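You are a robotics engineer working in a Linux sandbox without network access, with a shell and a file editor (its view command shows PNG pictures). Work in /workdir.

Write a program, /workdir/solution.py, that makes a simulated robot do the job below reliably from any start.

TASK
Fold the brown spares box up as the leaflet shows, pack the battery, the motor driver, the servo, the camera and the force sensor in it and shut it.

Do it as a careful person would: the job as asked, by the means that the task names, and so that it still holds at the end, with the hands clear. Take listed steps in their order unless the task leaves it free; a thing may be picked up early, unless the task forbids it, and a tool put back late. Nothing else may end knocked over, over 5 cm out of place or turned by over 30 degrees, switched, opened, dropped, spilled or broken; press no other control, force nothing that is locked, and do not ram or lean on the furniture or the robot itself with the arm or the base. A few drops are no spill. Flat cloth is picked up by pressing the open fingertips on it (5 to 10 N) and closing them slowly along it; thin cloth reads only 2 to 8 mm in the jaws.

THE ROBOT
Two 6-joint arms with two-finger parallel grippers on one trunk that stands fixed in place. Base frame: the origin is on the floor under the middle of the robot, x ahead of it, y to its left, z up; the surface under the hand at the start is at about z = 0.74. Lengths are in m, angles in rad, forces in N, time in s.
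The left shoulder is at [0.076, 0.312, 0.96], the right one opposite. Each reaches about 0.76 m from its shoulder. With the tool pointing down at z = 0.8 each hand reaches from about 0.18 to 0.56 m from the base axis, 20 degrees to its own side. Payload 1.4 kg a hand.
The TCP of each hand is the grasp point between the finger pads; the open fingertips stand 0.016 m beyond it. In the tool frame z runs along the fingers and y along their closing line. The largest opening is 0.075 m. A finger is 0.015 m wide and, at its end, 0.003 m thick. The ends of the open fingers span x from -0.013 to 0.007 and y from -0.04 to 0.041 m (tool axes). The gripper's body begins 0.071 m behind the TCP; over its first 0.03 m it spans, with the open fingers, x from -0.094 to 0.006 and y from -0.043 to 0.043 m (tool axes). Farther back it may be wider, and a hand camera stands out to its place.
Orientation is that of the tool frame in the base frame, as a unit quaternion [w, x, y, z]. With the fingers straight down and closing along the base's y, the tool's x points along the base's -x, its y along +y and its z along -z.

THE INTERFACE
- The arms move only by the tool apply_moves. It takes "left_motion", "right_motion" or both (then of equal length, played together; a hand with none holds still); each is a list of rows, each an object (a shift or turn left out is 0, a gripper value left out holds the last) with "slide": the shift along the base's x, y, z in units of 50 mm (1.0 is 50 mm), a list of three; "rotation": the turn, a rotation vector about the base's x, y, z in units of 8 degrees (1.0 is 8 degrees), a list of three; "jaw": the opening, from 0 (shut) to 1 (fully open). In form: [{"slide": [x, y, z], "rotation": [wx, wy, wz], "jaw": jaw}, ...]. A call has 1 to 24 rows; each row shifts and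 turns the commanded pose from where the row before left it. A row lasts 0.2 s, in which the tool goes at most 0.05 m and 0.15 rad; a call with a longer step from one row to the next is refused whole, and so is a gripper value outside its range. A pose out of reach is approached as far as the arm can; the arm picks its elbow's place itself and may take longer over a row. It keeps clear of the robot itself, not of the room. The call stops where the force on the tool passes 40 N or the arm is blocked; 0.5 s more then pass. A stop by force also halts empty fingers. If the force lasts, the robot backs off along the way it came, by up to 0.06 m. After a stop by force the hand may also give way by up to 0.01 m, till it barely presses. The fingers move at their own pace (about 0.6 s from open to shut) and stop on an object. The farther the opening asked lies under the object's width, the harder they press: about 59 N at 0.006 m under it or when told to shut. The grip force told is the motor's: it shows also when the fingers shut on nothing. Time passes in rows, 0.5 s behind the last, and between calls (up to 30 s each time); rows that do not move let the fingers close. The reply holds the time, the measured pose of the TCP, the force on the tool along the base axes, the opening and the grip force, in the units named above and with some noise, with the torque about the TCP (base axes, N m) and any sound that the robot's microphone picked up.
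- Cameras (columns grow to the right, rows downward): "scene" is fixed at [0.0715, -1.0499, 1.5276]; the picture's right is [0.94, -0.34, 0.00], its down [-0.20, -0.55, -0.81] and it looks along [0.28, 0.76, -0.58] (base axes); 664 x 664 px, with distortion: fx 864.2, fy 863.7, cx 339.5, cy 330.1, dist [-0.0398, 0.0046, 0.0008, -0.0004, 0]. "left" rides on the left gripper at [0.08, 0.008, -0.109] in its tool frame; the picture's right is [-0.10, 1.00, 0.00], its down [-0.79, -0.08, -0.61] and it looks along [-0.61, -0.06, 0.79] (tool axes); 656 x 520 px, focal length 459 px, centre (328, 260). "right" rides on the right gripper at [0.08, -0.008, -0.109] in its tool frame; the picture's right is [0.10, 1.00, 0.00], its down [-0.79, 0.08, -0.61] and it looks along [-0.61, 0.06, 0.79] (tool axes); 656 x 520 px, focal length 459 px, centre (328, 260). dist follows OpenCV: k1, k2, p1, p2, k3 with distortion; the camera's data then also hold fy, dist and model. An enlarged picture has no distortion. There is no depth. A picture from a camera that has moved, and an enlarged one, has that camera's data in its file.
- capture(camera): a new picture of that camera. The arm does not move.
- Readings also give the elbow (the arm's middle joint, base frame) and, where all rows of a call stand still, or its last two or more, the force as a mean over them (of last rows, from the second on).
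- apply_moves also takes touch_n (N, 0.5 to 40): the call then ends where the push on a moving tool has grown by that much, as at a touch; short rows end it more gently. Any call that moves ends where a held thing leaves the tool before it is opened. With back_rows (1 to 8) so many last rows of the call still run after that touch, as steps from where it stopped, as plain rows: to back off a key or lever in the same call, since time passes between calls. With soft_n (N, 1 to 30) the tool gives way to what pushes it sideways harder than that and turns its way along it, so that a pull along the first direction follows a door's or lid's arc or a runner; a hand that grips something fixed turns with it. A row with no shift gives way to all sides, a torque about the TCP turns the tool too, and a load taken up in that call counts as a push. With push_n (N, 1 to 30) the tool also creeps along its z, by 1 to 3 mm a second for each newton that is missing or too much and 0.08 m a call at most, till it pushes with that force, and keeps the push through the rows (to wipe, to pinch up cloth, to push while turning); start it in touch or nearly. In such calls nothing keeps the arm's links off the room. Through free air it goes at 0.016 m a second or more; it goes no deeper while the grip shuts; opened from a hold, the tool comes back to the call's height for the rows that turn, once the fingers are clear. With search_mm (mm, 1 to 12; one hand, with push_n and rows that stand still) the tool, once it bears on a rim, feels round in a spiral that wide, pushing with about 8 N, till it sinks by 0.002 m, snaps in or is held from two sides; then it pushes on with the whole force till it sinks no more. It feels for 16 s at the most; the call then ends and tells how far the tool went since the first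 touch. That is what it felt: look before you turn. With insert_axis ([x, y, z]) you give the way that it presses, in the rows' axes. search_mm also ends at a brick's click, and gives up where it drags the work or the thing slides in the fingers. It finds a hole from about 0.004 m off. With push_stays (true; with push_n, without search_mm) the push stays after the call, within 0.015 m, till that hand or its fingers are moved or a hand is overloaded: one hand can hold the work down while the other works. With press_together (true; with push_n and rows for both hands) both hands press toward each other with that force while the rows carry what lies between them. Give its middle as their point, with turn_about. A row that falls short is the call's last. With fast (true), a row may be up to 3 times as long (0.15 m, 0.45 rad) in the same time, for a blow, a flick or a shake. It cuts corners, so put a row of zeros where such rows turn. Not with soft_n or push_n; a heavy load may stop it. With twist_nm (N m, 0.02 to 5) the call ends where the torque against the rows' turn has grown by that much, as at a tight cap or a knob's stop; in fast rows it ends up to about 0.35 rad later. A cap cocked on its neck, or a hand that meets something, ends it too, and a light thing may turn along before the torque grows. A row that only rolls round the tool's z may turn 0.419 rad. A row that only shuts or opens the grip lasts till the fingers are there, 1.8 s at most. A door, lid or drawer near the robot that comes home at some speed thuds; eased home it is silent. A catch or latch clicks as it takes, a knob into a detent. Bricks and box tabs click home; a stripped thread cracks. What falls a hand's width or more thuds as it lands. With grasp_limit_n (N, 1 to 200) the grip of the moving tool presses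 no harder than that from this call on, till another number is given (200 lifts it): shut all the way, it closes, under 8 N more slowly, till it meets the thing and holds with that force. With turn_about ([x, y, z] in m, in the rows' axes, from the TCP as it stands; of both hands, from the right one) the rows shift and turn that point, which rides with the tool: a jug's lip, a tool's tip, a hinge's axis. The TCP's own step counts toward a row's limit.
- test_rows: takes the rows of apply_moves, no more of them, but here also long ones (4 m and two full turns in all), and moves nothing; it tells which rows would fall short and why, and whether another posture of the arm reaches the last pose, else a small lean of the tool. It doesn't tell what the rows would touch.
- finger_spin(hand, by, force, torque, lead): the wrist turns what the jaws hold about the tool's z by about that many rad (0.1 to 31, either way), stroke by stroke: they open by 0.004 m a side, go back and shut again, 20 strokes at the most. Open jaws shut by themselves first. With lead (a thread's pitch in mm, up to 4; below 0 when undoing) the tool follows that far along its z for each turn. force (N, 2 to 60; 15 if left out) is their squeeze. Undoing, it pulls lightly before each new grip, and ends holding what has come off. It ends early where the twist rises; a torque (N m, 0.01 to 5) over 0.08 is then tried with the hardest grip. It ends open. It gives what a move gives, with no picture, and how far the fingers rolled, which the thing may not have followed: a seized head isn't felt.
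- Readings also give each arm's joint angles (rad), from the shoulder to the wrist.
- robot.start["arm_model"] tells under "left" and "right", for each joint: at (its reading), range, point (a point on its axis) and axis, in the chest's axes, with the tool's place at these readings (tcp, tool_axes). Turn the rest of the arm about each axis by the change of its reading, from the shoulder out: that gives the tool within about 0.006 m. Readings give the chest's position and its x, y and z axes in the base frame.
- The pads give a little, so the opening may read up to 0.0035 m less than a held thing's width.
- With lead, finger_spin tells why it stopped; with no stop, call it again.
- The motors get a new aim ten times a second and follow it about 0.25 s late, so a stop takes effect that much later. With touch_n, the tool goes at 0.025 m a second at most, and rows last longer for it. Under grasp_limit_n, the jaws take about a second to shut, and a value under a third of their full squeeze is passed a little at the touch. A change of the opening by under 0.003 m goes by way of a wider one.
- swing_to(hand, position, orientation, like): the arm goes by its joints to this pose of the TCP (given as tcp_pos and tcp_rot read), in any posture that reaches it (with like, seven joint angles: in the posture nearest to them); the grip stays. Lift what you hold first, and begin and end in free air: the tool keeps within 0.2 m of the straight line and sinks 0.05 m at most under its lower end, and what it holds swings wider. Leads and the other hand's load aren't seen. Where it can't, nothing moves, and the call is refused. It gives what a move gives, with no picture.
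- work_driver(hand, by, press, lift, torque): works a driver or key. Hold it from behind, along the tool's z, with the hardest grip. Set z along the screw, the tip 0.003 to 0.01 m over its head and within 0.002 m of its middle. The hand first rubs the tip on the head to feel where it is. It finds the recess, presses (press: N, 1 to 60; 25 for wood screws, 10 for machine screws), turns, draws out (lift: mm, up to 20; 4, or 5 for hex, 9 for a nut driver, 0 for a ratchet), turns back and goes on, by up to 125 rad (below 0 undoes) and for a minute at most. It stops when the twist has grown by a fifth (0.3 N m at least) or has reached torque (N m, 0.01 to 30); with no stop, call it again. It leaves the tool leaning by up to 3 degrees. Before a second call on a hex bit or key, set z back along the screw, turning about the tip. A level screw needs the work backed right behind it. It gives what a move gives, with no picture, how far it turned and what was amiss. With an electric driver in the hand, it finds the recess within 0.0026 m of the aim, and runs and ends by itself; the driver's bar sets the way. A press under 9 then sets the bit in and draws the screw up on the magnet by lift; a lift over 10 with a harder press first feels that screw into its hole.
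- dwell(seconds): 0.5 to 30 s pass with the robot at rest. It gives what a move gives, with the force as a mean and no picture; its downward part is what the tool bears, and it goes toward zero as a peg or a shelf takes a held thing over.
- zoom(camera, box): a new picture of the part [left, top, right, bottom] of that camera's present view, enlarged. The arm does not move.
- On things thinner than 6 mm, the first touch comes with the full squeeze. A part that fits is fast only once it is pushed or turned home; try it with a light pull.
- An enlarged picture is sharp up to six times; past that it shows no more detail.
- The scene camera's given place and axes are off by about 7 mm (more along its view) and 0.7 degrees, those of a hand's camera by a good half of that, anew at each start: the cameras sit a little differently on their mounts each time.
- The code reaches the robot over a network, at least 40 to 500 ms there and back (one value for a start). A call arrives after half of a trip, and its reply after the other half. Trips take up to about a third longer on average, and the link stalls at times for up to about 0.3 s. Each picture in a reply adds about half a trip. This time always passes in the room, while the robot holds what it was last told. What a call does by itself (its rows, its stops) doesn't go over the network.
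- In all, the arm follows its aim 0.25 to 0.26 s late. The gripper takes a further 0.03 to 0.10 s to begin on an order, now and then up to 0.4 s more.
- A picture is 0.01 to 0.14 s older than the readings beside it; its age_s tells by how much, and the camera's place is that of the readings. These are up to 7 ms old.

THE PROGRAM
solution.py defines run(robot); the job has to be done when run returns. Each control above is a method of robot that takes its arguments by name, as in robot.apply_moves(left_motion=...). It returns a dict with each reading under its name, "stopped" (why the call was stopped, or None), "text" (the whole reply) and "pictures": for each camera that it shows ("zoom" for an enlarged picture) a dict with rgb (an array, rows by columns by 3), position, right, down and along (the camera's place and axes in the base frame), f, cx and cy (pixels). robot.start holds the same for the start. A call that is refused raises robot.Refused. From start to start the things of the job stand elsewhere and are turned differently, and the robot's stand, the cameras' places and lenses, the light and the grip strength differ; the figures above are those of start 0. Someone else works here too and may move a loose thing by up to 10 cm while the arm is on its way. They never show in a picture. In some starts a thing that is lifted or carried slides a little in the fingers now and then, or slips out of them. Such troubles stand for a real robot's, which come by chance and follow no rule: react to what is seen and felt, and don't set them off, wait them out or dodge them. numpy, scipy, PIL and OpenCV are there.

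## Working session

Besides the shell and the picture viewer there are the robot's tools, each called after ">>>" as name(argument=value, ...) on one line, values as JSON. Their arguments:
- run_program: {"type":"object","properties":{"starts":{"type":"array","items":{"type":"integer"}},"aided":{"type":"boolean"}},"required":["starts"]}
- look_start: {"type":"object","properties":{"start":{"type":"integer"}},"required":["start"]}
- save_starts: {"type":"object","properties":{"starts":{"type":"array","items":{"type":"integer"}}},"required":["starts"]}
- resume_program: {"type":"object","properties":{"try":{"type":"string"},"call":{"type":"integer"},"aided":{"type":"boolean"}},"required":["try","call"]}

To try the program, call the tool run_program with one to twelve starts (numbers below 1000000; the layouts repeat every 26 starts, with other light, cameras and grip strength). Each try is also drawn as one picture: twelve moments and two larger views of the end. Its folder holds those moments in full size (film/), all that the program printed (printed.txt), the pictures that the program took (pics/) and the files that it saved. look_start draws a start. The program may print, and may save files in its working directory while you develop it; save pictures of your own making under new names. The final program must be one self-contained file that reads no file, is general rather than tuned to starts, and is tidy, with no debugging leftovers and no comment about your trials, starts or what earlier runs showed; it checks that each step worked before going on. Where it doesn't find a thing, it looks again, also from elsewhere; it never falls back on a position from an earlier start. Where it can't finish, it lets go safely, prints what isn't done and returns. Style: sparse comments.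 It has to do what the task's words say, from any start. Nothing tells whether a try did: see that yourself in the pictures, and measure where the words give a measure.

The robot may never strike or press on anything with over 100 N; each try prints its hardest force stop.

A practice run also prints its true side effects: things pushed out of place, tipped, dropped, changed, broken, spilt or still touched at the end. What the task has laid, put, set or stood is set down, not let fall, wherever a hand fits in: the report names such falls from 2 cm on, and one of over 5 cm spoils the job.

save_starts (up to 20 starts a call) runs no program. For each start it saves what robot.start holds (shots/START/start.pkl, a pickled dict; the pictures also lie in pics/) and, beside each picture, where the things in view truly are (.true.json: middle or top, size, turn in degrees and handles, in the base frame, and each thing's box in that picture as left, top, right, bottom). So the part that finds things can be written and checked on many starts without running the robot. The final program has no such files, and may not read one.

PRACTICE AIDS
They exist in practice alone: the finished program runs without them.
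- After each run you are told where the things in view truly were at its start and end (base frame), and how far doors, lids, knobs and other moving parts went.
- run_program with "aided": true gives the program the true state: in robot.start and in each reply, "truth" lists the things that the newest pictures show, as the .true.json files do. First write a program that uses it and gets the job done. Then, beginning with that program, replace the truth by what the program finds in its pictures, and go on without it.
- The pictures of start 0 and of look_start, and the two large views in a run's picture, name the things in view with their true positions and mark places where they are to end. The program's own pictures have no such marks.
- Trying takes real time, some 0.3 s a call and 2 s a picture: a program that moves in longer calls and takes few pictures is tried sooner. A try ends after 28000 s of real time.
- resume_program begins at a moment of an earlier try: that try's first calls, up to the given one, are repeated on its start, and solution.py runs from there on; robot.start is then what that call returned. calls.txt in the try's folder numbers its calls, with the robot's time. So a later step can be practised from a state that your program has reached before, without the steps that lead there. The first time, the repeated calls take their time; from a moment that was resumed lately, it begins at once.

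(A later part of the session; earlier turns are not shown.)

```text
truly, parts that move: brown spares box right side turns from 90 (shut) to 0 (open) degrees: 0 at the start, 0 to 145.3 on the way, 82.3 at the end; brown spares box right back ear turns from 90 (shut) to 0 (open) degrees: 0 at the start, -24.7 to 172 on the way, 91.7 at the end; brown spares box right front ear turns from 90 (shut) to 0 (open) degrees: -0 at the start, -24.7 to 148 on the way, 83.5 at the end; brown spares box back wall turns from 90 (shut) to 0 (open) degrees: -0 at the start, -0.3 to 0.8 on the way, -0 at the end; brown spares box right lid wing turns from 90 (shut) to 0 (open) degrees: 0 at the start, 0 to 0.4 on the way, 0.3 at the end; brown spares box lid turns from 90 (shut) to 0 (open) degrees: 0 at the start, -0.1 to 0.1 on the way, 0 at the end; brown spares box front wall turns from 90 (shut) to 0 (open) degrees: -0 at the start, -4 to 49.8 on the way, 22.1 at the end; brown spares box wall top turns from 90 (shut) to 0 (open) degrees: -0 at the start, -1.4 to 15.3 on the way, 3.5 at the end

start 6: the program ran to its end; ended at 1003 s after 408 calls; force stops 1, the hardest at 51 N; side effects: spares is still touched; spares back is still touched; picture: runs/078_start6/film.png
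truly, at the start (base frame, m): brown spares box middle [0.493, -0.056, 0.741], turned 5.0 degrees; battery middle [0.562, 0.362, 0.749], turned 32.0 degrees; brown spares box inside top [0.493, -0.054, 0.743], turned 5.0 degrees; motor driver middle [0.703, 0.38, 0.749], turned 8.0 degrees; servo middle [0.323, -0.168, 0.75], turned 46.0 degrees; camera middle [0.313, -0.285, 0.75], turned -98.0 degrees; force sensor middle [0.356, 0.337, 0.749], turned 55.0 degrees; brown spares box left side middle [0.378, -0.065, 0.741], turned to 0.0 degrees (shut 90.0, open 0.0); brown spares box left front ear middle [0.387, -0.177, 0.741], turned to -0.0 degrees (shut 90.0, open 0.0); brown spares box left back ear middle [0.369, 0.044, 0.741], turned to 0.0 degrees (shut 90.0, open 0.0); brown spares box front wall middle [0.502, -0.166, 0.741], turned to -0.0 degrees (shut 90.0, open 0.0); brown spares box wall top middle [0.505, -0.193, 0.741], turned to -0.0 degrees (shut 90.0, open 0.0); brown spares box back wall middle [0.484, 0.055, 0.741], turned to -0.0 degrees (shut 90.0, open 0.0); brown spares box left lid wing middle [0.369, 0.154, 0.741], turned to 0.0 degrees (shut 90.0, open 0.0); brown spares box inner wall middle [0.507, -0.22, 0.741], turned to 0.0 degrees (shut 90.0, open 0.0); brown spares box lid flap middle [0.466, 0.26, 0.741], turned to 0.0 degrees (shut 90.0, open 0.0)
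truly, at the end (base frame, m): brown spares box middle [0.386, -0.008, 0.741], turned -8.0 degrees; brown spares box inside top [0.386, -0.006, 0.743], turned -8.0 degrees; motor driver middle [0.703, 0.38, 0.749], turned 8.0 degrees; servo middle [0.407, -0.277, 0.75], turned 1.0 degrees; camera middle [0.313, -0.285, 0.75], turned -98.0 degrees; force sensor middle [0.365, 0.459, 0.749], turned 134.0 degrees; brown spares box right back ear middle [0.462, 0.066, 0.766], turned to 90.2 degrees (shut 90.0, open 0.0); brown spares box back wall middle [0.401, 0.102, 0.741], turned to 0.1 degrees (shut 90.0, open 0.0); brown spares box left lid wing middle [0.322, 0.222, 0.758], turned to 65.9 degrees (shut 90.0, open 0.0); brown spares box left back ear middle [0.333, 0.083, 0.766], turned to 90.4 degrees (shut 90.0, open 0.0); brown spares box right side middle [0.477, -0.02, 0.766], turned to 88.5 degrees (shut 90.0, open 0.0); brown spares box left side middle [0.295, 0.004, 0.766], turned to 88.5 degrees (shut 90.0, open 0.0); brown spares box lid middle [0.415, 0.206, 0.741], turned to -0.1 degrees (shut 90.0, open 0.0); brown spares box inner wall middle [0.376, -0.087, 0.768], turned to 105.7 degrees (shut 90.0, open 0.0); brown spares box front wall middle [0.375, -0.094, 0.766], turned to 89.7 degrees (shut 90.0, open 0.0); brown spares box wall top middle [0.375, -0.091, 0.791], turned to 73.1 degrees (shut 90.0, open 0.0)
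truly, parts that move: brown spares box left side turns from 90 (shut) to 0 (open) degrees: 0 at the start, 0 to 140.7 on the way, 88.5 at the end; brown spares box left front ear turns from 90 (shut) to 0 (open) degrees: -0 at the start, -12.8 to 148.8 on the way, 89.6 at the end; brown spares box left back ear turns from 90 (shut) to 0 (open) degrees: 0 at the start, -12.7 to 172 on the way, 90.4 at the end; brown spares box front wall turns from 90 (shut) to 0 (open) degrees: -0 at the start, -0.2 to 93 on the way, 89.7 at the end; brown spares box wall top turns from 90 (shut) to 0 (open) degrees: -0 at the start, -11.6 to 79.9 on the way, 73.1 at the end; brown spares box back wall turns from 90 (shut) to 0 (open) degrees: -0 at the start, -0.6 to 2.3 on the way, 0.1 at the end; brown spares box left lid wing turns from 90 (shut) to 0 (open) degrees: 0 at the start, 0 to 125.9 on the way, 65.9 at the end; brown spares box inner wall turns from 90 (shut) to 0 (open) degrees: 0 at the start, 0 to 126.8 on the way, 105.7 at the end

start 7: the program ran to its end; ended at 1001 s after 478 calls; force stops 3, the hardest at 52 N; side effects: none; picture: runs/078_start7/film.png
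truly, at the start (base frame, m): brown spares box middle [0.429, -0.003, 0.741], turned 4.0 degrees; battery middle [0.605, 0.455, 0.749], turned 95.0 degrees; brown spares box inside top [0.428, -0.001, 0.743], turned 4.0 degrees; motor driver middle [0.534, 0.351, 0.749], turned -92.0 degrees; servo middle [0.293, -0.195, 0.75], turned -96.0 degrees; camera middle [0.519, -0.249, 0.75], turned -110.0 degrees; force sensor middle [0.336, 0.433, 0.749], turned -4.0 degrees; brown spares box left lid wing middle [0.309, 0.209, 0.741], turned to 0.0 degrees (shut 90.0, open 0.0); brown spares box lid middle [0.415, 0.213, 0.741], turned to 0.0 degrees (shut 90.0, open 0.0); brown spares box left back ear middle [0.306, 0.099, 0.741], turned to 0.0 degrees (shut 90.0, open 0.0); brown spares box lid flap middle [0.408, 0.313, 0.741], turned to 0.0 degrees (shut 90.0, open 0.0); brown spares box back wall middle [0.421, 0.107, 0.741], turned to -0.0 degrees (shut 90.0, open 0.0); brown spares box right lid wing middle [0.52, 0.223, 0.741], turned to 0.0 degrees (shut 90.0, open 0.0); brown spares box left side middle [0.313, -0.011, 0.741], turned to 0.0 degrees (shut 90.0, open 0.0); brown spares box right back ear middle [0.537, 0.114, 0.741], turned to 0.0 degrees (shut 90.0, open 0.0); top tool chest drawer middle [0.611, -0.7, 0.872], slid to 0.0 (shut 0.0, open 0.375)
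truly, at the end (base frame, m): brown spares box middle [0.376, -0.019, 0.741], turned -6.0 degrees; battery middle [0.605, 0.455, 0.749], turned 95.0 degrees; brown spares box inside top [0.376, -0.017, 0.743], turned -6.0 degrees; motor driver middle [0.509, 0.451, 0.749], turned -92.0 degrees; servo middle [0.262, -0.244, 0.75], turned 29.0 degrees; camera middle [0.519, -0.249, 0.75], turned -110.0 degrees; brown spares box lid flap middle [0.405, 0.245, 0.882], turned to 36.1 degrees (shut 90.0, open 0.0); brown spares box right lid wing middle [0.48, 0.155, 0.833], turned to 95.8 degrees (shut 90.0, open 0.0); brown spares box wall top middle [0.366, -0.102, 0.79], turned to 76.7 degrees (shut 90.0, open 0.0); brown spares box front wall middle [0.366, -0.105, 0.766], turned to 89.6 degrees (shut 90.0, open 0.0); brown spares box inner wall middle [0.367, -0.098, 0.767], turned to 102.2 degrees (shut 90.0, open 0.0); brown spares box lid middle [0.397, 0.172, 0.816], turned to -0.3 degrees (shut 90.0, open 0.0); brown spares box left lid wing middle [0.313, 0.173, 0.833], turned to 100.7 degrees (shut 90.0, open 0.0); brown spares box left side middle [0.284, -0.009, 0.766], turned to 88.6 degrees (shut 90.0, open 0.0); brown spares box back wall middle [0.387, 0.086, 0.756], turned to 35.5 degrees (shut 90.0, open 0.0); brown spares box right back ear middle [0.449, 0.056, 0.766], turned to 91.0 degrees (shut 90.0, open 0.0)
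truly, parts that move: brown spares box left lid wing turns from 90 (shut) to 0 (open) degrees: 0 at the start, 0 to 172 on the way, 100.7 at the end; brown spares box lid turns from 90 (shut) to 0 (open) degrees: 0 at the start, -0.3 to 10.9 on the way, -0.3 at the end; brown spares box left back ear turns from 90 (shut) to 0 (open) degrees: 0 at the start, -8.9 to 172 on the way, 90 at the end; brown spares box lid flap turns from 90 (shut) to 0 (open) degrees: 0 at the start, 0 to 122.6 on the way, 36.1 at the end; brown spares box back wall turns from 90 (shut) to 0 (open) degrees: -0 at the start, -0.3 to 90.5 on the way, 35.5 at the end; brown spares box right lid wing turns from 90 (shut) to 0 (open) degrees: 0 at the start, 0 to 172 on the way, 95.8 at the end; brown spares box left side turns from 90 (shut) to 0 (open) degrees: 0 at the start, 0 to 138.8 on the way, 88.6 at the end; brown spares box right back ear turns from 90 (shut) to 0 (open) degrees: 0 at the start, -28 to 172 on the way, 91 at the end

start 8: the program ran to its end; ended at 867 s after 345 calls; force stops 1, the hardest at 54 N; side effects: none; picture: runs/078_start8/film.png
truly, at the start (base frame, m): brown spares box middle [0.458, 0.011, 0.741], turned 12.0 degrees; battery middle [0.361, 0.413, 0.749], turned 129.0 degrees; brown spares box inside top [0.458, 0.013, 0.743], turned 12.0 degrees; motor driver middle [0.624, 0.203, 0.749], turned 121.0 degrees; servo middle [0.35, -0.261, 0.75], turned 132.0 degrees; camera middle [0.512, -0.279, 0.75], turned -151.0 degrees; force sensor middle [0.483, 0.374, 0.749], turned -61.0 degrees; brown spares box left front ear middle [0.368, -0.123, 0.741], turned to -0.0 degrees (shut 90.0, open 0.0); brown spares box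 left side middle [0.345, -0.013, 0.741], turned to 0.0 degrees (shut 90.0, open 0.0); brown spares box left back ear middle [0.322, 0.095, 0.741], turned to 0.0 degrees (shut 90.0, open 0.0); brown spares box left lid wing middle [0.31, 0.204, 0.741], turned to 0.0 degrees (shut 90.0, open 0.0); brown spares box front wall middle [0.481, -0.097, 0.741], turned to -0.0 degrees (shut 90.0, open 0.0); brown spares box wall top middle [0.487, -0.124, 0.741], turned to -0.0 degrees (shut 90.0, open 0.0); brown spares box inner wall middle [0.492, -0.15, 0.741], turned to 0.0 degrees (shut 90.0, open 0.0); brown spares box back wall middle [0.435, 0.119, 0.741], turned to -0.0 degrees (shut 90.0, open 0.0); brown spares box lid middle [0.413, 0.223, 0.741], turned to 0.0 degrees (shut 90.0, open 0.0)
truly, at the end (base frame, m): brown spares box middle [0.295, 0.096, 0.742], turned 20.0 degrees; battery middle [0.357, 0.465, 0.749], turned 179.0 degrees; motor driver middle [0.624, 0.203, 0.749], turned 121.0 degrees; servo middle [0.35, -0.261, 0.75], turned 132.0 degrees; camera middle [0.512, -0.279, 0.75], turned -151.0 degrees; brown spares box right lid wing middle [0.319, 0.339, 0.742], turned to 0.4 degrees (shut 90.0, open 0.0); brown spares box lid middle [0.22, 0.3, 0.741], turned to 0.0 degrees (shut 90.0, open 0.0); brown spares box lid flap middle [0.186, 0.394, 0.742], turned to 0.2 degrees (shut 90.0, open 0.0); brown spares box right back ear middle [0.329, 0.197, 0.767], turned to 91.3 degrees (shut 90.0, open 0.0); brown spares box back wall middle [0.257, 0.2, 0.742], turned to -0.0 degrees (shut 90.0, open 0.0); brown spares box left back ear middle [0.197, 0.15, 0.773], turned to 87.7 degrees (shut 90.0, open 0.0); brown spares box right side middle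 [0.382, 0.128, 0.766], turned to 85.7 degrees (shut 90.0, open 0.0); brown spares box inner wall middle [0.336, -0.018, 0.805], turned to 53.6 degrees (shut 90.0, open 0.0); socket middle [0.54, -0.671, 0.974], turned -92.0 degrees
truly, parts that move: brown spares box left front ear turns from 90 (shut) to 0 (open) degrees: -0 at the start, -20.4 to 147.5 on the way, 78.9 at the end; brown spares box left side turns from 90 (shut) to 0 (open) degrees: 0 at the start, 0 to 143.7 on the way, 71.5 at the end; brown spares box left back ear turns from 90 (shut) to 0 (open) degrees: 0 at the start, -20.3 to 172 on the way, 87.7 at the end; brown spares box left lid wing turns from 90 (shut) to 0 (open) degrees: 0 at the start, 0 to 0.2 on the way, 0.1 at the end; brown spares box front wall turns from 90 (shut) to 0 (open) degrees: -0 at the start, -0.4 to 90.6 on the way, 48 at the end; brown spares box wall top turns from 90 (shut) to 0 (open) degrees: -0 at the start, -27 to 15.9 on the way, -7.2 at the end; brown spares box inner wall turns from 90 (shut) to 0 (open) degrees: 0 at the start, -0.1 to 115.8 on the way, 53.6 at the end; brown spares box back wall turns from 90 (shut) to 0 (open) degrees: -0 at the start, -0.6 to 2.6 on the way, -0 at the end

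start 9: the program ran to its end; ended at 1007 s after 413 calls; force stops 1, the hardest at 51 N; side effects: none; picture: runs/078_start9/film.png
truly, at the start (base frame, m): brown spares box middle [0.382, 0.043, 0.741], turned 6.0 degrees; brown spares box inside top [0.381, 0.045, 0.743], turned 6.0 degrees; motor driver middle [0.209, 0.203, 0.749], turned 73.0 degrees; servo middle [0.228, -0.105, 0.75], turned -87.0 degrees; camera middle [0.234, -0.226, 0.75], turned 179.0 degrees; force sensor middle [0.52, 0.401, 0.749], turned -164.0 degrees; brown spares box left side middle [0.267, 0.03, 0.741], turned to 0.0 degrees (shut 90.0, open 0.0); brown spares box left front ear middle [0.279, -0.081, 0.741], turned to -0.0 degrees (shut 90.0, open 0.0); brown spares box left back ear middle [0.254, 0.14, 0.741], turned to 0.0 degrees (shut 90.0, open 0.0); brown spares box front wall middle [0.394, -0.067, 0.741], turned to -0.0 degrees (shut 90.0, open 0.0); brown spares box wall top middle [0.397, -0.094, 0.741], turned to -0.0 degrees (shut 90.0, open 0.0); brown spares box back wall middle [0.369, 0.154, 0.741], turned to -0.0 degrees (shut 90.0, open 0.0); brown spares box lid middle [0.357, 0.258, 0.741], turned to 0.0 degrees (shut 90.0, open 0.0); brown spares box inner wall middle [0.4, -0.121, 0.741], turned to 0.0 degrees (shut 90.0, open 0.0); brown spares box left lid wing middle [0.252, 0.25, 0.741], turned to 0.0 degrees (shut 90.0, open 0.0); brown spares box lid flap middle [0.346, 0.359, 0.741], turned to 0.0 degrees (shut 90.0, open 0.0)
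truly, at the end (base frame, m): brown spares box middle [0.37, -0.025, 0.741], turned -3.0 degrees; battery middle [0.258, 0.495, 0.749], turned 39.0 degrees; motor driver middle [0.362, 0.497, 0.749], turned 29.0 degrees; servo middle [0.488, -0.225, 0.75], turned -180.0 degrees; camera middle [0.234, -0.226, 0.75], turned 179.0 degrees; force sensor middle [0.52, 0.401, 0.749], turned -164.0 degrees; socket middle [0.49, -0.571, 0.974], turned -92.0 degrees; brown spares box lid flap middle [0.384, 0.238, 0.883], turned to 37.6 degrees (shut 90.0, open 0.0); brown spares box wall top middle [0.365, -0.109, 0.79], turned to 80.0 degrees (shut 90.0, open 0.0); brown spares box front wall middle [0.365, -0.112, 0.766], turned to 89.5 degrees (shut 90.0, open 0.0); brown spares box left lid wing middle [0.297, 0.163, 0.834], turned to 102.3 degrees (shut 90.0, open 0.0); brown spares box lid middle [0.38, 0.166, 0.817], turned to -0.4 degrees (shut 90.0, open 0.0); top tool chest drawer middle [0.561, -0.65, 0.872], slid to 0.0 (shut 0.0, open 0.375); brown spares box left side middle [0.278, -0.02, 0.766], turned to 88.7 degrees (shut 90.0, open 0.0); brown spares box right lid wing middle [0.462, 0.154, 0.834], turned to 103.3 degrees (shut 90.0, open 0.0); second tool chest drawer middle [0.561, -0.65, 0.779], slid to 0.0 (shut 0.0, open 0.375)
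truly, parts that move: brown spares box left side turns from 90 (shut) to 0 (open) degrees: 0 at the start, 0 to 141.7 on the way, 88.7 at the end; brown spares box left front ear turns from 90 (shut) to 0 (open) degrees: -0 at the start, -14.8 to 144.9 on the way, 89.6 at the end; brown spares box left back ear turns from 90 (shut) to 0 (open) degrees: 0 at the start, -14.8 to 172 on the way, 90.5 at the end; brown spares box front wall turns from 90 (shut) to 0 (open) degrees: -0 at the start, -0.2 to 95.4 on the way, 89.5 at the end; brown spares box wall top turns from 90 (shut) to 0 (open) degrees: -0 at the start, -16.7 to 82.5 on the way, 80 at the end; brown spares box back wall turns from 90 (shut) to 0 (open) degrees: -0 at the start, -0.3 to 90.5 on the way, 36 at the end; brown spares box lid turns from 90 (shut) to 0 (open) degrees: 0 at the start, -0.4 to 11 on the way, -0.4 at the end; brown spares box inner wall turns from 90 (shut) to 0 (open) degrees: 0 at the start, -0.1 to 122.7 on the way, 99 at the end

start 10: the program ran to its end; ended at 895 s after 406 calls; force stops 0; side effects: none; picture: runs/078_start10/film.png
truly, at the start (base frame, m): brown spares box middle [0.488, -0.067, 0.741], turned -10.0 degrees; battery middle [0.377, 0.331, 0.749], turned 14.0 degrees; motor driver middle [0.647, 0.394, 0.749], turned -5.0 degrees; servo middle [0.356, -0.32, 0.75], turned -7.0 degrees; camera middle [0.499, -0.322, 0.75], turned -155.0 degrees; force sensor middle [0.727, 0.311, 0.749], turned 101.0 degrees; brown spares box inner wall middle [0.461, -0.23, 0.741], turned to 0.0 degrees (shut 90.0, open 0.0); brown spares box left front ear middle [0.355, -0.159, 0.741], turned to -0.0 degrees (shut 90.0, open 0.0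); brown spares box wall top middle [0.465, -0.203, 0.741], turned to -0.0 degrees (shut 90.0, open 0.0); brown spares box front wall middle [0.47, -0.176, 0.741], turned to -0.0 degrees (shut 90.0, open 0.0)
truly, at the end (base frame, m): brown spares box middle [0.296, -0.176, 0.741], turned -3.0 degrees; battery middle [0.324, 0.387, 0.749], turned -90.0 degrees; brown spares box inside top [0.296, -0.174, 0.743], turned -3.0 degrees; motor driver middle [0.647, 0.394, 0.749], turned -5.0 degrees; servo middle [0.356, -0.32, 0.75], turned -7.0 degrees; camera middle [0.499, -0.322, 0.75], turned -155.0 degrees; force sensor middle [0.727, 0.311, 0.749], turned 101.0 degrees; brown spares box wall top middle [0.291, -0.259, 0.79], turned to 79.8 degrees (shut 90.0, open 0.0); brown spares box front wall middle [0.291, -0.262, 0.766], turned to 89.5 degrees (shut 90.0, open 0.0); brown spares box inner wall middle [0.291, -0.255, 0.767], turned to 99.3 degrees (shut 90.0, open 0.0); brown spares box lid flap middle [0.312, 0.106, 0.859], turned to 34.8 degrees (shut 90.0, open 0.0); brown spares box right side middle [0.388, -0.181, 0.766], turned to 88.7 degrees (shut 90.0, open 0.0); brown spares box right back ear middle [0.365, -0.096, 0.766], turned to 90.0 degrees (shut 90.0, open 0.0); brown spares box left back ear middle [0.236, -0.089, 0.766], turned to 89.9 degrees (shut 90.0, open 0.0); brown spares box back wall middle [0.302, -0.068, 0.753], turned to 29.3 degrees (shut 90.0, open 0.0); brown spares box left lid wing middle [0.224, 0.024, 0.821], turned to 103.2 degrees (shut 90.0, open 0.0)
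truly, parts that move: brown spares box inner wall turns from 90 (shut) to 0 (open) degrees: 0 at the start, -0.1 to 121.6 on the way, 99.3 at the end; brown spares box left front ear turns from 90 (shut) to 0 (open) degrees: -0 at the start, -1.4 to 146.5 on the way, 89.6 at the end; brown spares box wall top turns from 90 (shut) to 0 (open) degrees: -0 at the start, -1.2 to 82.5 on the way, 79.8 at the end; brown spares box front wall turns from 90 (shut) to 0 (open) degrees: -0 at the start, -0.1 to 91.5 on the way, 89.5 at the end; brown spares box left lid wing turns from 90 (shut) to 0 (open) degrees: 0 at the start, 0 to 172 on the way, 103.2 at the end; brown spares box left back ear turns from 90 (shut) to 0 (open) degrees: 0 at the start, -1.4 to 172 on the way, 89.9 at the end; brown spares box left side turns from 90 (shut) to 0 (open) degrees: 0 at the start, 0 to 135 on the way, 88.7 at the end; brown spares box lid flap turns from 90 (shut) to 0 (open) degrees: 0 at the start, 0 to 124.9 on the way, 34.8 at the end

start 11: the program ran to its end; ended at 519 s after 182 calls; force stops 0; side effects: none; picture: runs/078_start11/film.png
truly, at the start (base frame, m): brown spares box middle [0.404, 0.109, 0.741], turned -8.0 degrees; battery middle [0.535, 0.482, 0.749], turned -136.0 degrees; brown spares box inside top [0.404, 0.111, 0.743], turned -8.0 degrees; motor driver middle [0.654, 0.443, 0.749], turned 128.0 degrees; servo middle [0.401, -0.208, 0.75], turned 82.0 degrees; camera middle [0.492, -0.148, 0.75], turned 75.0 degrees; force sensor middle [0.388, 0.479, 0.749], turned -84.0 degrees; brown spares box left front ear middle [0.274, 0.014, 0.741], turned to -0.0 degrees (shut 90.0, open 0.0); brown spares box inner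 wall middle [0.381, -0.054, 0.741], turned to 0.0 degrees (shut 90.0, open 0.0); brown spares box wall top middle [0.384, -0.027, 0.741], turned to -0.0 degrees (shut 90.0, open 0.0); brown spares box front wall middle [0.388, 0.0, 0.741], turned to -0.0 degrees (shut 90.0, open 0.0); brown spares box left side middle [0.289, 0.126, 0.741], turned to 0.0 degrees (shut 90.0, open 0.0); brown spares box right front ear middle [0.502, -0.018, 0.741], turned to -0.0 degrees (shut 90.0, open 0.0); brown spares box left back ear middle [0.305, 0.235, 0.741], turned to 0.0 degrees (shut 90.0, open 0.0); brown spares box right side middle [0.518, 0.093, 0.741], turned to 0.0 degrees (shut 90.0, open 0.0); brown spares box lid flap middle [0.448, 0.424, 0.741], turned to 0.0 degrees (shut 90.0, open 0.0)
truly, at the end (base frame, m): brown spares box middle [0.375, 0.08, 0.741], turned -1.0 degrees; brown spares box inside top [0.375, 0.081, 0.743], turned -1.0 degrees; servo middle [0.401, -0.208, 0.75], turned 82.0 degrees; camera middle [0.524, -0.165, 0.75], turned 90.0 degrees; brown spares box left lid wing middle [0.275, 0.302, 0.742], turned to 0.3 degrees (shut 90.0, open 0.0); brown spares box lid flap middle [0.383, 0.397, 0.742], turned to 0.2 degrees (shut 90.0, open 0.0); brown spares box lid middle [0.38, 0.296, 0.742], turned to -0.0 degrees (shut 90.0, open 0.0); brown spares box left back ear middle [0.308, 0.164, 0.77], turned to 92.0 degrees (shut 90.0, open 0.0); brown spares box back wall middle [0.378, 0.19, 0.742], turned to 0.0 degrees (shut 90.0, open 0.0); brown spares box right lid wing middle [0.486, 0.297, 0.742], turned to 0.5 degrees (shut 90.0, open 0.0); brown spares box right back ear middle [0.445, 0.16, 0.768], turned to 92.2 degrees (shut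 90.0, open 0.0); brown spares box left side middle [0.279, 0.082, 0.765], turned to 79.7 degrees (shut 90.0, open 0.0); brown spares box inner wall middle [0.372, -0.06, 0.787], turned to 55.6 degrees (shut 90.0, open 0.0); brown spares box right side middle [0.47, 0.077, 0.766], turned to 83.2 degrees (shut 90.0, open 0.0); brown spares box left front ear middle [0.306, -0.007, 0.77], turned to 78.9 degrees (shut 90.0, open 0.0); brown spares box right front ear middle [0.439, -0.01, 0.769], turned to 81.2 degrees (shut 90.0, open 0.0)
truly, parts that move: brown spares box left front ear turns from 90 (shut) to 0 (open) degrees: -0 at the start, -6.5 to 142.6 on the way, 78.9 at the end; brown spares box inner wall turns from 90 (shut) to 0 (open) degrees: 0 at the start, -0.1 to 108.6 on the way, 55.6 at the end; brown spares box wall top turns from 90 (shut) to 0 (open) degrees: -0 at the start, -0.5 to 17 on the way, 5 at the end; brown spares box front wall turns from 90 (shut) to 0 (open) degrees: -0 at the start, -0.2 to 51.1 on the way, 23.1 at the end; brown spares box left side turns from 90 (shut) to 0 (open) degrees: 0 at the start, 0 to 137.7 on the way, 79.7 at the end; brown spares box right front ear turns from 90 (shut) to 0 (open) degrees: -0 at the start, -27.9 to 146.6 on the way, 81.2 at the end; brown spares box left back ear turns from 90 (shut) to 0 (open) degrees: 0 at the start, -6.5 to 172 on the way, 92 at the end; brown spares box right side turns from 90 (shut) to 0 (open) degrees: 0 at the start, 0 to 146.9 on the way, 83.2 at the end
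```

```bash
cd /workdir; for s in 0 1 2 3 4 5 6 7 8 9 10 11; do echo "== $s"; grep -a -n "STOPPED\|REACH\|Stopped\|packed" runs/078_start$s/log.txt | cut -c1-170; done
```

```text
== 0
241:STOPPED stopped in row 4 (right hand): the force on the tool passed its limit at 48 N (the readings are from after the stop); the commanded pose is now the measured o
272:STOPPED the box has moved
318:STOPPED an arm fell short
== 1
245:REACH the hands cannot both reach the blank
283:STOPPED stopped in row 4 (right hand): the force on the tool passed its limit at 56 N (the readings are from after the stop); the commanded pose is now the measured o
317:Stopped, as the box's base is not to be seen. Not done: fold the tray, fold the lid, pack the parts, shut the box.
== 2
251:Stopped, as the box's wall top is not to be seen. Not done: fold the tray, fold the lid, pack the parts, shut the box.
== 3
485:STOPPED the box has moved
501:STOPPED the box has moved
515:STOPPED the box has moved
529:STOPPED the box has moved
535:Stopped, as the back wall would not rise. Not done: fold the lid, pack the parts, shut the box.
== 4
234:STOPPED stopped in row 4 (right hand): the force on the tool passed its limit at 53 N (the readings are from after the stop); the commanded pose is now the measured o
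457:STOPPED stopped in row 3 (left hand): the force on the tool passed its limit at 40 N (the readings are from after the stop); the commanded pose is now the measured on
== 5
75:STOPPED an arm fell short
143:STOPPED stopped in row 2 (right hand): the force on the tool passed its limit at 40 N (the readings are from after the stop); the commanded pose is now the measured o
295:Stopped, as the box's wall top is not to be seen. Not done: fold the tray, fold the lid, pack the parts, shut the box.
== 6
236:STOPPED stopped in row 4 (right hand): the force on the tool passed its limit at 51 N (the readings are from after the stop); the commanded pose is now the measured o
== 7
245:STOPPED stopped in row 4 (right hand): the force on the tool passed its limit at 52 N (the readings are from after the stop); the commanded pose is now the measured o
356:STOPPED stopped in row 7 (right hand): the force on the tool passed its limit at 43 N (the readings are from after the stop); the commanded pose is now the measured o
635:    self.insist(f"the {part.name} would not go in", lambda: part.packed, lambda attempt: self.pack(part), 7, None)
641:    self.insist(f"the {part.name} would not go in", lambda: part.packed, lambda attempt: self.pack(part), 7, None)
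== 8
26:STOPPED the force sensor does not lie still
164:STOPPED an arm fell short
286:STOPPED stopped in row 4 (right hand): the force on the tool passed its limit at 54 N (the readings are from after the stop); the commanded pose is now the measured o
317:STOPPED the box has moved
332:STOPPED the box has moved
347:STOPPED the box has moved
362:STOPPED the box has moved
377:STOPPED the box has moved
392:STOPPED the box has moved
407:STOPPED the box has moved
422:STOPPED the box has moved
430:Stopped, as the blank would not slide into place. Not done: fold the tray, fold the lid, pack the parts, shut the box.
== 9
28:STOPPED stopped in row 17 (right hand): the held thing left the tool; the commanded pose is now the measured one
240:STOPPED stopped in row 4 (right hand): the force on the tool passed its limit at 51 N (the readings are from after the stop); the commanded pose is now the measured o
547:    self.insist(f"the {part.name} would not go in", lambda: part.packed, lambda attempt: self.pack(part), 7, None)
553:    self.insist(f"the {part.name} would not go in", lambda: part.packed, lambda attempt: self.pack(part), 7, None)
== 10
508:STOPPED the box has moved
537:Stopped, as the box's base is not to be seen. Not done: pack the parts, shut the box.
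== 11
60:STOPPED an arm fell short
227:Stopped, as the box's wall top is not to be seen. Not done: fold the tray, fold the lid, pack the parts, shut the box.
```

```bash
cd /workdir && cat qq sl; ./qq 078_start0 | cut -c1-260; ./qq 078_start6 | cut -c1-260
```

```text
#!/bin/bash
# qq RUN : compact Q log
awk '/^#[0-9]+ t/{t=$2} /^Q (pry|sweep)/{printf "\n%s %s", t, substr($0,3)} /^Q (roll|mid|over|press|rest)/{if($2=="roll"||$2=="rest") printf " | %s %s %s", $2,$3,($2=="rest"?$4:""); else printf " | %s%s %s %s %s %s", substr($2,1,1),$3,$4,$7,$9,$10} /^(STOPPED|REACH|Stopped)/{printf "\n%s", substr($0,1,70)} /^hold/{printf " {%s %s}", $4,$7} END{print ""}' runs/$1/log.txt
#!/bin/bash
# sl RUN fromline toline
sed -n "$2,$3p" runs/$1/log.txt | tac | awk '!(/ fit / && $1==p){print} {p=(/ fit /?$1:"")}' | tac | grep -av ',200 d\|^#[0-9]* t[0-9]* |' | sed 's/ (the readings.*//; s/; the commanded.*//; s/ cam [-0-9,]*//; s/stopped in //; s/the force on the tool//' | awk '{b=""; if(match($0,/\| box [-0-9,]*/)){b=substr($0,RSTART,RLENGTH); if(b==pb) sub(/\| box [-0-9,]*/,"|"); pb=b}; print}' | cut -c1-${W:-150}

t107 pry left side left 30 36 0 | roll a=42  | rest 14 a=14 {0.039 75}
t135 sweep left side right 14 -4 | m95 a=88 F7,0 d-2,0 box0 | o142 a=137 F7,10 d-1,-0 box0 | p3x105x0.5 a=141 F6,9 d-4,-1 box0 | rest 82 a=82
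t179 pry right side left 30 36 0 | roll a=44  | rest 15 a=16 {0.034 75}
t203 sweep right side right 15 -4 | m95 a=87 F7,2 d1,-4 box0 | o142 a=138 F6,10 d-1,-3 box0 | p3x105x0.5 a=148 F6,15 d-8,-6 box0 | rest 85 a=85 {0.166 75} {0.111 None} {0.084 75} {0.063 None}
t344 pry inner wall right 30 36 0 | roll a=-0/4/38  | rest 8 a=-1/-2/11
t361 pry inner wall right 22 36 8 | roll a=2/12/44  | rest 17 a=-0/0/18 {0.044 75}
t380 sweep front wall right 15 -4 | m95 a=7/14/87 F2,1 d-4,2 box-0 | o122 a=9/14/115 F5,1 d-3,0 box-0 {0.037 0}
STOPPED stopped in row 4 (right hand): the force on the tool passed it
STOPPED the box has moved {0.035 75}
t565 sweep front wall right 78 -16 | m95 a=44/-0/67 F-2,0 d-8,2 box-0 | o155 a=83/2/90 F-1,17 d-23,13 box-0
STOPPED an arm fell short {0.034 0}
t683 pry right wing left 30 36 0 | roll a=3  | rest 7 a=8
t722 pry right wing left 22 36 9 | roll a=22  | rest 21 a=22 {0.035 75}
t751 sweep right wing left 21 -4 | m95 a=85 F5,0 d-2,-4 box1 | o170 a=94 F6,3 d13,-5 box1 | p3x105x0.5 a=172 F-2,10 d-6,-3 box2 | rest 99 a=100
t824 pry left wing left 30 36 0 | roll a=42  | rest 15 a=14 {0.043 75}
t851 sweep left wing left 15 -4 | m95 a=70 F5,3 d2,1 box-1 | o170 a=88 F4,5 d14,-3 box-1 | p1x0x12 a=86 F3,2 d17,-4 box-1 | rest 52 a=50 {0.037 None}
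t884 sweep left wing left 52 -4 | m95 a=93 F8,2 d-2,1 box0 | o172 a=172 F2,6 d-0,-0 box0 | p1x0x4 a=172 F2,9 d0,-1 box0 | rest 100 a=101
t918 pry flap left 30 36 0 | roll a=1  | rest -4 a=1
t937 pry flap left 30 36 -3 | roll a=43  | rest 12 a=16 {0.048 75}
t958 sweep flap left 12 -4 | m95 a=94 F4,1 d-1,2 box0 | o120 a=116 F5,2 d-3,2 box0 | p1x0x12 a=124 F2,2 d-4,0 box0 | rest 66 a=73 {0.044 75}

t136 pry left side left 30 36 0 | roll a=41  | rest 14 a=14 {0.036 75}
t177 sweep left side right 14 -16 | m95 a=86 F1,2 d-1,1 box-2 | o142 a=131 F4,6 d-0,1 box-2 | p3x80x0.5 a=140 F5,9 d-4,-1 box-2 | rest 82 a=82
t223 pry right side left 30 36 0 | roll a=43  | rest 15 a=14 {0.046 75}
t244 sweep right side right 15 -4 | m95 a=80 F7,2 d1,-5 box-3 | o142 a=135 F6,7 d0,-6 box-3 | p1x0x12 a=139 F4,11 d-2,-8 box-3 | rest 82 a=82 {0.156 75} {0.126 None} {0.121 75} {0.124 75}
t412 pry inner wall right 30 36 0 | roll a=-0/5/39  | rest 13 a=-0/-1/14 {0.038 75}
t434 sweep front wall right 11 -4 | m95 a=8/15/83 F5,2 d-3,2 box0 | o122 a=7/15/113 F6,1 d-3,0 box0 {0.043 0}
STOPPED stopped in row 4 (right hand): the force on the tool passed it {0.037 75}
t700 pry right wing left 30 36 0 | roll a=44  | rest 17 a=17 {0.038 75}
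t722 sweep right wing left 17 -4 | m95 a=87 F8,2 d0,-4 box0 | o170 a=95 F4,-2 d18,-8 box0 | p3x80x0.5 a=172 F0,13 d-4,-3 box0 | rest 101 a=102
t812 pry left wing left 30 36 0 | roll a=8  | rest 10 a=8 {0.043 75}
t843 sweep left wing left 10 -4 | m95 a=28 F10,0 d14,-0 box-1 | o170 a=29 F10,0 d16,-2 box-1 | p3x105x0.5 a=10 F1,1 d-1,-4 box-1 | rest 11 a=10 {0.038 75}
t918 sweep left wing left 11 -4 | m95 a=36 F4,-2 d14,0 box-1 | o170 a=86 F4,6 d2,2 box-1 | p1x0x12 a=79 F4,3 d17,-2 box-1 | rest 48 a=43 {0.036 75}
t971 sweep left wing left 48 -4 | m95 a=88 F1,-2 d-4,2 box0 | o172 a=93 F5,-4 d13,-4 box0 | p1x0x12 a=91 F5,4 d20,-2 box0 | rest 67 a=66 {0.037 75}
```

```bash
cd /workdir && W=175 ./sl 078_start6 222 300
```

```text
#182 t476 r -66,-97,32 d -1,-0,1 F -0,-1,1 w75.2 | box 385,27,3
#183 t477 r -66,-94,44 d -1,1,1 F -0,-0,-3 w75.3 | fw=33
#184 t479 r -66,-87,55 d -0,0,-1 F -0,-1,-5 w75.3 | fw=45
#185 t480 r -66,-77,64 d -1,-4,-6 F 1,-4,-7 w75.3 | fw=55 rs=81
#186 t481 r -66,-63,71 d -1,-5,-7 F 0,-3,-7 w75.3 | ls=81 lfe=86 fw=75 rs=79
#187 t483 r -66,-73,61 d -1,-8,-3 F -3,-13,11 w51.2 | lfe=85 fw=70 wt=-12 iw=94
#188 t484 r -66,-71,57 d -1,-10,-1 F -1,-14,13 w50.0 | fw=67 wt=-9 iw=99
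#189 t486 r -66,-68,41 d -1,2,2 F -1,-3,11 w48.1 | box 385,27,2 ls=85 lfe=104 fw=87 wt=-1 iw=107 rs=87
#190 t488 r -66,-70,32 d -1,-3,7 F 1,-3,16 w48.1 | ls=87 lfe=88 fw=79 wt=5 iw=114 rs=89
#191 t489 r -66,-71,28 d -0,-1,0 F -0,-1,3 w41.6 | box 385,27,3 ls=90 lfe=89 fw=84 wt=3 iw=127
   !! 192 ['row 2 (right hand): the held thing left the tool
#193 t495 r -66,-85,7 d -2,-10,5 F 0,-2,23 w23.2 | ls=82 lfe=86 fw=71 wt=0 iw=57 rs=83
   !! 194 ['row 4 (right hand):  passed its limit at 51 N
#194 t496 r -54,-111,30 d 0,0,0 F -8,3,23 w16.4 | box 393,15,7/tilt4 ls=73 lfe=87 fw=84 wt=-1 bw=1 iw=42
STOPPED row 4 (right hand):  passed its limit at 51 N
#195 t500 l 2,34,80 d -3,4,-6 F 0,1,-2 w12.1 r -54,-111,80 d -4,3,-11 F 0,0,-1 w28.5 | box 392,22,6/tilt7 lfe=78 fw=61 wt=0 iw=53
#196 t501 l 2,34,80 d -2,4,-5 F -0,1,-1 w12.1 |/tilt7
#197 t502 r -54,-111,80 d -1,2,1 F 1,0,-3 w28.6 | box 395,19,6/tilt9 bw=2
#199 t509 r -112,-35,131 d -3,-0,2 F 2,3,1 w75.2 | box 308,92,17 fw=46 rfe=80
  #200 fit 34/367 box 366,50,2.4 fw=90~1(46) wt=35~7(0) iw=79~6(53) rs=49~3(83) rfe=79~10(80) rbe=107~10 ls=108~2(72) lfe=87~1(78) lbe=91~10(91)
#202 t521 l -15,116,131 d -2,5,-4 F -3,2,-0 w74.9 |
  #203 fit 78/389 box 372,8,16.6 fw=86~2(46) wt=51~8(0) iw=9~6(53) rs=100~8(83) rfe=69~10(80) rbe=94~6(91) ls=77~3(72) lfe=87~4(78) lbe=121~10(91)
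#205 t538 r 15,-116,131 d -1,1,3 F -3,-2,-1 w75.2 |
  #206 fit 224/251 box 307,90,16.8 fw=45~1(46) wt=10~2(0) iw=45~2(53)
#208 t552 l 45,60,43 d -1,4,-4 F -0,1,1 w74.9 |
  #209 fit 132/202 box 304,91,16.7 fw=45~10(46) wt=10~10 iw=45~10(53) rs=82~1(83) rfe=85~1(80) rbe=91~1(91) ls=92~7(72) lfe=86~8 lbe=92~10(91)
#210 t556 l 45,60,3 d -1,4,-1 F -0,-4,20 w74.5 |
#211 t559 l 100,-20,3 d -7,25,1 F -6,5,21 w74.1 | box 370,54,17 lbe=91 fw=44 rfe=79
#212 t560 l 51,40,3 d 3,4,-1 F -1,2,10 w75.3 | box 384,40,16
#213 t563 l 44,64,93 d 3,3,-6 F 0,-2,-2 w74.5 |
  #214 fit 211/276 box 382,42,15.5 iw=45~2(53) ls=79~1(72)
#215 t570 l 0,240,43 d -2,2,-3 F 1,-2,-2 w74.5 |
  #216 fit 116/118 box 381,39,15.7 ls=79~1(72)
#217 t573 l 0,240,3 d -0,2,-1 F -1,3,14 w74.5 |
#218 t578 r 0,-45,43 d -2,1,5 F 1,1,-0 w75.2 |
  #219 fit 163/204 box 379,38,15.6 fw=44~2(44) wt=10~10(0) iw=35~10(53) rs=82~1 rfe=77~1(79) rbe=93~1 ls=88~7 lfe=78~10(78) lbe=92~8
#220 t582 r -0,-45,3 d -4,2,-2 F -4,-2,4 w75.1 |
#221 t584 l 63,223,3 d -11,4,-1 F -6,3,6 w74.9 r -13,-51,3 d -6,-1,-2 F 2,1,4 w75.1 | box 385,34,10
#222 t585 l 7,243,3 d -9,2,-1 F -6,-1,8 w74.9 r 7,-42,3 d -5,-2,-2 F -0,-2,5 w75.1 | box 385,33,9
#223 t586 l 6,242,3 d 3,1,-1 F -5,-0,6 w74.9 r 6,-43,3 d -5,-0,-2 F -0,-2,5 w75.1 | box 386,33,8
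#224 t590 l 2,243,93 d -1,1,-5 F -0,-0,-2 w74.9 r -5,-44,93 d -1,0,-1 F 1,0,-2 w75.2 | box 386,33,7
  #225 fit 294/335 box 381,31,6.9 wt=10~2(0) iw=22~10(53) ls=77~1(72)
hold left 0 0.037 4 22 75
#227 t598 l -30,55,43 d -1,2,-2 F -2,2,2 w74.9 |
  #228 fit 110/139 box 382,32,6.8
#229 t602 l -30,55,3 d -0,3,-0 F 1,5,22 w74.6 |
#230 t605 r -67,-104,115 d -1,1,1 F -2,-0,2 w75.2 |
  #231 fit 355/450 box 381,31,7.1 wt=10~1(0) iw=43~1(53)
#232 t609 r -66,-93,45 d -1,0,3 F 0,0,1 w75.2 |
#233 t610 r -66,-88,53 d -1,3,3 F -0,-1,-2 w75.2 | fw=48 rs=81
#234 t611 r -66,-81,60 d -2,1,2 F -0,-0,-2 w75.2 | fw=59 rs=80
#235 t613 r -66,-73,67 d -1,-0,-2 F 0,-2,-4 w75.2 | lfe=82 fw=69 rs=79
#236 t614 r -66,-63,71 d -1,-2,-3 F 1,-2,-3 w75.2 | lfe=86 fw=81
#237 t615 r -66,-73,61 d -1,2,5 F -1,-2,5 w46.9 | lfe=90 fw=88 iw=56
#238 t616 r -66,-71,57 d -1,4,8 F 0,-4,4 w46.7 | box 386,32,7 lfe=95 fw=91
#239 t619 r -66,-68,41 d -4,2,13 F 2,-4,28 w42.5 | ls=76 lfe=101 fw=93 wt=6 iw=76
#240 t620 r -66,-68,41 d -3,3,11 F 4,-3,24 w42.5 | ls=78 iw=82
#241 t621 r -66,-69,41 d -1,3,9 F 3,-2,21 w42.2 | ls=79 wt=7 iw=85
```

```bash
cd /workdir && W=150 ./sl 078_start6 301 330; echo; for s in 3 10; do n=$(grep -a -n "^Q over 1[12]" runs/078_start$s/log.txt | head -1 | cut -d: -f1); echo "== $s"; W=150 ./sl 078_start$s $((n+12)) $((n+52)) | grep -v " fit "; done
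```

```text
#242 t623 r -66,-69,39 d -1,4,10 F 3,-3,21 w42.2 | box 386,32,7 iw=88 rs=80
#243 t624 r -66,-74,42 d -0,5,6 F 3,3,16 w42.6 | ls=81 fw=92 iw=91 rs=81
#244 t626 r -66,-69,37 d -1,3,8 F 2,-1,16 w40.3 | ls=82 lfe=100 iw=95 rs=82
#245 t627 r -66,-70,34 d -1,3,9 F 2,-2,18 w40.5 | iw=98
#246 t628 r -66,-70,32 d -1,1,3 F -0,-0,4 w38.9 | ls=84 lfe=90 fw=90 iw=116 rs=84
#247 t630 r -66,-73,24 d -2,3,2 F -3,-2,6 w34.4 | ls=84 wt=14 iw=121
#248 t635 r -66,-85,7 d -2,2,2 F 0,-0,10 w10.7 | ls=88 wt=55 rfe=90
#249 t637 r -66,-85,9 d -3,-3,11 F 0,2,13 w10.6 | box 389,30,9 wt=58 iw=120
#250 t639 r -66,-85,9 d -5,-5,8 F -0,3,27 w10.6 | wt=63 iw=115
#251 t641 r -66,-85,9 d -7,-5,4 F 4,3,30 w10.6 | wt=69 iw=109
   !! 252 ['row 7 (right hand): the held thing left the tool
#252 t643 r -66,-85,11 d -3,-3,-3 F -4,-2,3 w9.4 | box 388,29,8 wt=59 iw=120 rs=88
#253 t645 r -66,-77,25 d -2,-1,-3 F 0,-0,-3 w27.9 | fw=88 wt=48 iw=103
   !! 254 ['row 8 (right hand): the held thing left the tool
   !! 255 ['row 6 (right hand): the held thing left the tool
#255 t651 r -66,-85,7 d -3,-2,-3 F -0,-0,-0 w13.4 | box 388,28,8 fw=90 wt=58 iw=117
#256 t653 r -66,-85,9 d -2,-8,8 F -9,-3,13 w9.9 | box 391,27,10 wt=68 iw=112
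   !! 257 ['heard: click, click']
#257 t655 r -66,-85,9 d -4,-9,6 F -5,0,25 w9.9 | ls=89 wt=80 iw=101
   !! 258 ['row 4 (right hand): the held thing left the tool
#259 t658 r -66,-85,11 d -3,-5,-0 F 5,2,-1 w8.7 | box 389,26,9 wt=75 iw=105
#260 t662 r -66,-72,96 d 1,0,-2 F -2,-1,-1 w74.5 | wt=73
#261 t664 l -29,56,43 d 3,2,-6 F 2,-0,-2 w74.9 | box 389,28,9
  #263 fit 286/297 box 385,26,8.4
#264 t672 l 0,240,43 d 2,-1,0 F -1,1,1 w74.9 |
  #265 fit 116/126 box 385,25,8.3
#266 t675 l 0,240,3 d 1,2,-0 F -0,-3,17 w74.9 |
#267 t679 r 0,-45,43 d -0,-0,2 F -1,-1,1 w74.5 |
  #268 fit 171/196 box 387,27,8.6

== 3
#168 t412 l -1,54,43 d -0,1,-1 F -0,-0,-3 w74.7 | box 391,31,6
#169 t414 l -0,42,43 d -0,1,-1 F 2,-1,-1 w0.0 |
#171 t418 l -0,42,3 d -4,2,-2 F 0,4,22 w0.0 |
#172 t421 r -66,-125,98 d 0,-0,-1 F 1,-0,1 w74.8 | box 391,30,6
#174 t425 r -66,-97,32 d -0,1,1 F 0,-1,1 w74.8 |
#175 t426 r -66,-94,44 d -0,2,2 F 1,-1,-5 w74.8 | fw=33
#176 t427 r -66,-86,55 d -0,1,-1 F 1,-1,-5 w74.9 | fw=44
#177 t428 r -66,-77,64 d -0,-4,-7 F 1,-4,-6 w74.9 | fw=54 rs=82
#178 t430 r -66,-63,71 d -0,-6,-8 F 2,-4,-5 w74.9 | ls=80 lfe=86 fw=74
#179 t431 r -66,-73,61 d -1,-11,-5 F 0,-11,6 w50.7 | lfe=83 fw=63 wt=-8 iw=97
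#180 t432 r -66,-71,57 d -1,-12,-5 F -0,-12,8 w49.7 | box 391,31,6 fw=61 wt=-5 iw=102
#181 t435 r -66,-69,41 d -1,0,1 F -2,-3,8 w48.0 | ls=88 lfe=110 fw=85 wt=-0 iw=109 rs=83
#182 t436 r -66,-71,30 d -1,0,8 F 2,0,24 w47.9 | lfe=108 iw=110
#183 t437 r -66,-71,27 d -2,-0,10 F 3,0,29 w48.0 | fw=84
#184 t438 r -66,-81,30 d -2,6,8 F 3,6,23 w48.0 | box 391,30,6 ls=83 lfe=88 fw=83
#185 t440 r -66,-72,27 d -3,-1,10 F 0,0,28 w48.0 | wt=2 iw=111 rs=84
#186 t442 r -66,-71,57 d -0,-10,-12 F -3,-2,-7 w48.4 |/tilt2 ls=82 bw=2 lfe=82 fw=55 wt=3 iw=105 rs=86
#187 t444 r -66,-70,34 d -0,-2,-0 F -3,-9,4 w46.5 | box 392,29,6/tilt2 ls=92 lfe=113 fw=81 wt=-1 iw=116
#188 t445 r -66,-73,22 d -0,1,4 F 3,-1,18 w46.5 | bw=0 fw=82 iw=114
#189 t449 r -66,-85,7 d -4,10,11 F 1,1,35 w45.9 | fw=84 wt=-3 iw=116
#190 t451 r -66,-84,11 d -1,10,12 F 1,1,24 w45.6 | wt=-4 iw=118
#191 t452 r -66,-77,25 d -1,6,2 F -2,-4,-0 w45.6 |
#192 t456 r -66,-85,7 d -3,9,10 F 2,2,33 w45.4 | lfe=112 fw=86
#193 t458 r -66,-84,11 d 0,12,11 F 0,1,22 w45.1 | lfe=111 iw=119
#194 t459 r -66,-77,25 d -1,6,0 F 0,-4,-0 w45.1 |
#195 t463 r -66,-85,7 d -3,9,9 F 3,3,32 w45.1 |
#196 t464 r -66,-84,11 d -0,11,10 F 3,3,21 w44.7 | box 392,28,6 lfe=109 iw=120
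#197 t466 r -66,-77,25 d -0,6,1 F -3,-2,-0 w44.6 |/tilt1
#198 t470 r -66,-72,96 d 1,0,-3 F 1,-0,-2 w74.9 | ls=81 lfe=82 fw=49 wt=0 iw=71
#199 t472 l -3,43,43 d -1,1,-1 F 3,-0,-3 w0.0 | box 390,30,6
#202 t481 r -67,-115,114 d 1,2,-1 F 3,2,-1 w74.9 |
hold left 0 0.037 4 22 0
== 10
#148 t349 l 2,40,43 d 1,-0,-1 F -1,1,-2 w75.1 | box 383,34,1
#150 t354 l 0,42,43 d -1,1,-1 F 4,-2,-1 w0.3 |
#152 t358 l 0,42,3 d -1,1,-2 F 1,4,19 w0.3 |
#153 t360 r -70,-125,98 d 1,0,1 F 1,-1,-0 w75.0 |
#155 t363 r -66,-97,31 d -1,0,1 F -2,-0,1 w75.0 |
#156 t364 r -66,-94,44 d -1,2,1 F 2,-1,-4 w75.0 | fw=35
#157 t365 r -66,-87,55 d -1,0,-2 F 0,-3,-4 w75.0 | fw=45
#158 t366 r -66,-77,64 d -1,-4,-6 F 0,-3,-6 w75.0 | fw=56 rs=81
#159 t367 r -66,-63,71 d -1,-5,-8 F 1,-4,-5 w75.0 | lfe=86 fw=78 ls=76
#160 t368 r -66,-73,61 d -0,-0,-1 F -4,-2,1 w46.8 | lfe=89 wt=5 fw=88
#161 t369 r -66,-71,57 d -0,1,2 F -3,-3,1 w46.8 | iw=60 lfe=91
#162 t371 r -66,-68,41 d -2,-4,9 F 3,-4,26 w42.7 | iw=85 lfe=94 wt=7 fw=92 ls=78
#163 t372 r -66,-69,40 d -1,-2,7 F 4,-4,19 w41.0 | iw=93 wt=9 ls=80
#164 t374 r -66,-69,36 d -1,-0,2 F 0,-1,8 w40.1 | iw=104 lfe=91 wt=14 fw=91 ls=82 rs=82
#165 t375 r -66,-72,26 d -1,1,6 F 1,-2,18 w36.4 | iw=108 wt=16
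#166 t379 r -66,-85,7 d -2,0,1 F 1,-1,11 w10.3 | box 383,33,1 iw=122 lfe=90 wt=56 ls=88 rs=88
#167 t381 r -66,-84,9 d -1,-6,8 F -4,-1,11 w9.7 | box 386,31,2 iw=120 wt=59
#168 t382 r -66,-84,9 d -3,-7,5 F 0,1,24 w10.1 | iw=102 wt=78 ls=89 rs=89
   !! 169 ['heard: click, click']
#169 t383 r -66,-84,9 d -5,-8,0 F -1,-0,29 w10.0 | iw=98 wt=82
   !! 170 ['row 5 (right hand): the held thing left the tool
#171 t386 r -66,-84,11 d 0,-3,-4 F 4,1,-6 w9.7 | fw=90
#172 t390 r -66,-71,96 d -3,-0,-2 F 1,-1,-3 w74.9 | box 385,31,2 wt=80
#173 t392 l 4,41,43 d 0,3,-2 F 3,-1,-2 w0.3 | box 384,33,2
#177 t402 l 0,60,43 d -2,4,0 F -1,2,2 w74.9 |
#179 t404 l 0,60,3 d -1,2,-1 F -2,3,15 w74.8 |
#180 t406 l -19,19,3 d 0,6,1 F 1,7,17 w74.3 | box 370,-1,1 rbe=90
#181 t408 l -1,62,93 d -0,3,-5 F 1,0,-1 w75.0 |
#183 t413 l 95,230,29 d -1,2,-1 F 1,-1,1 w75.0 |
```

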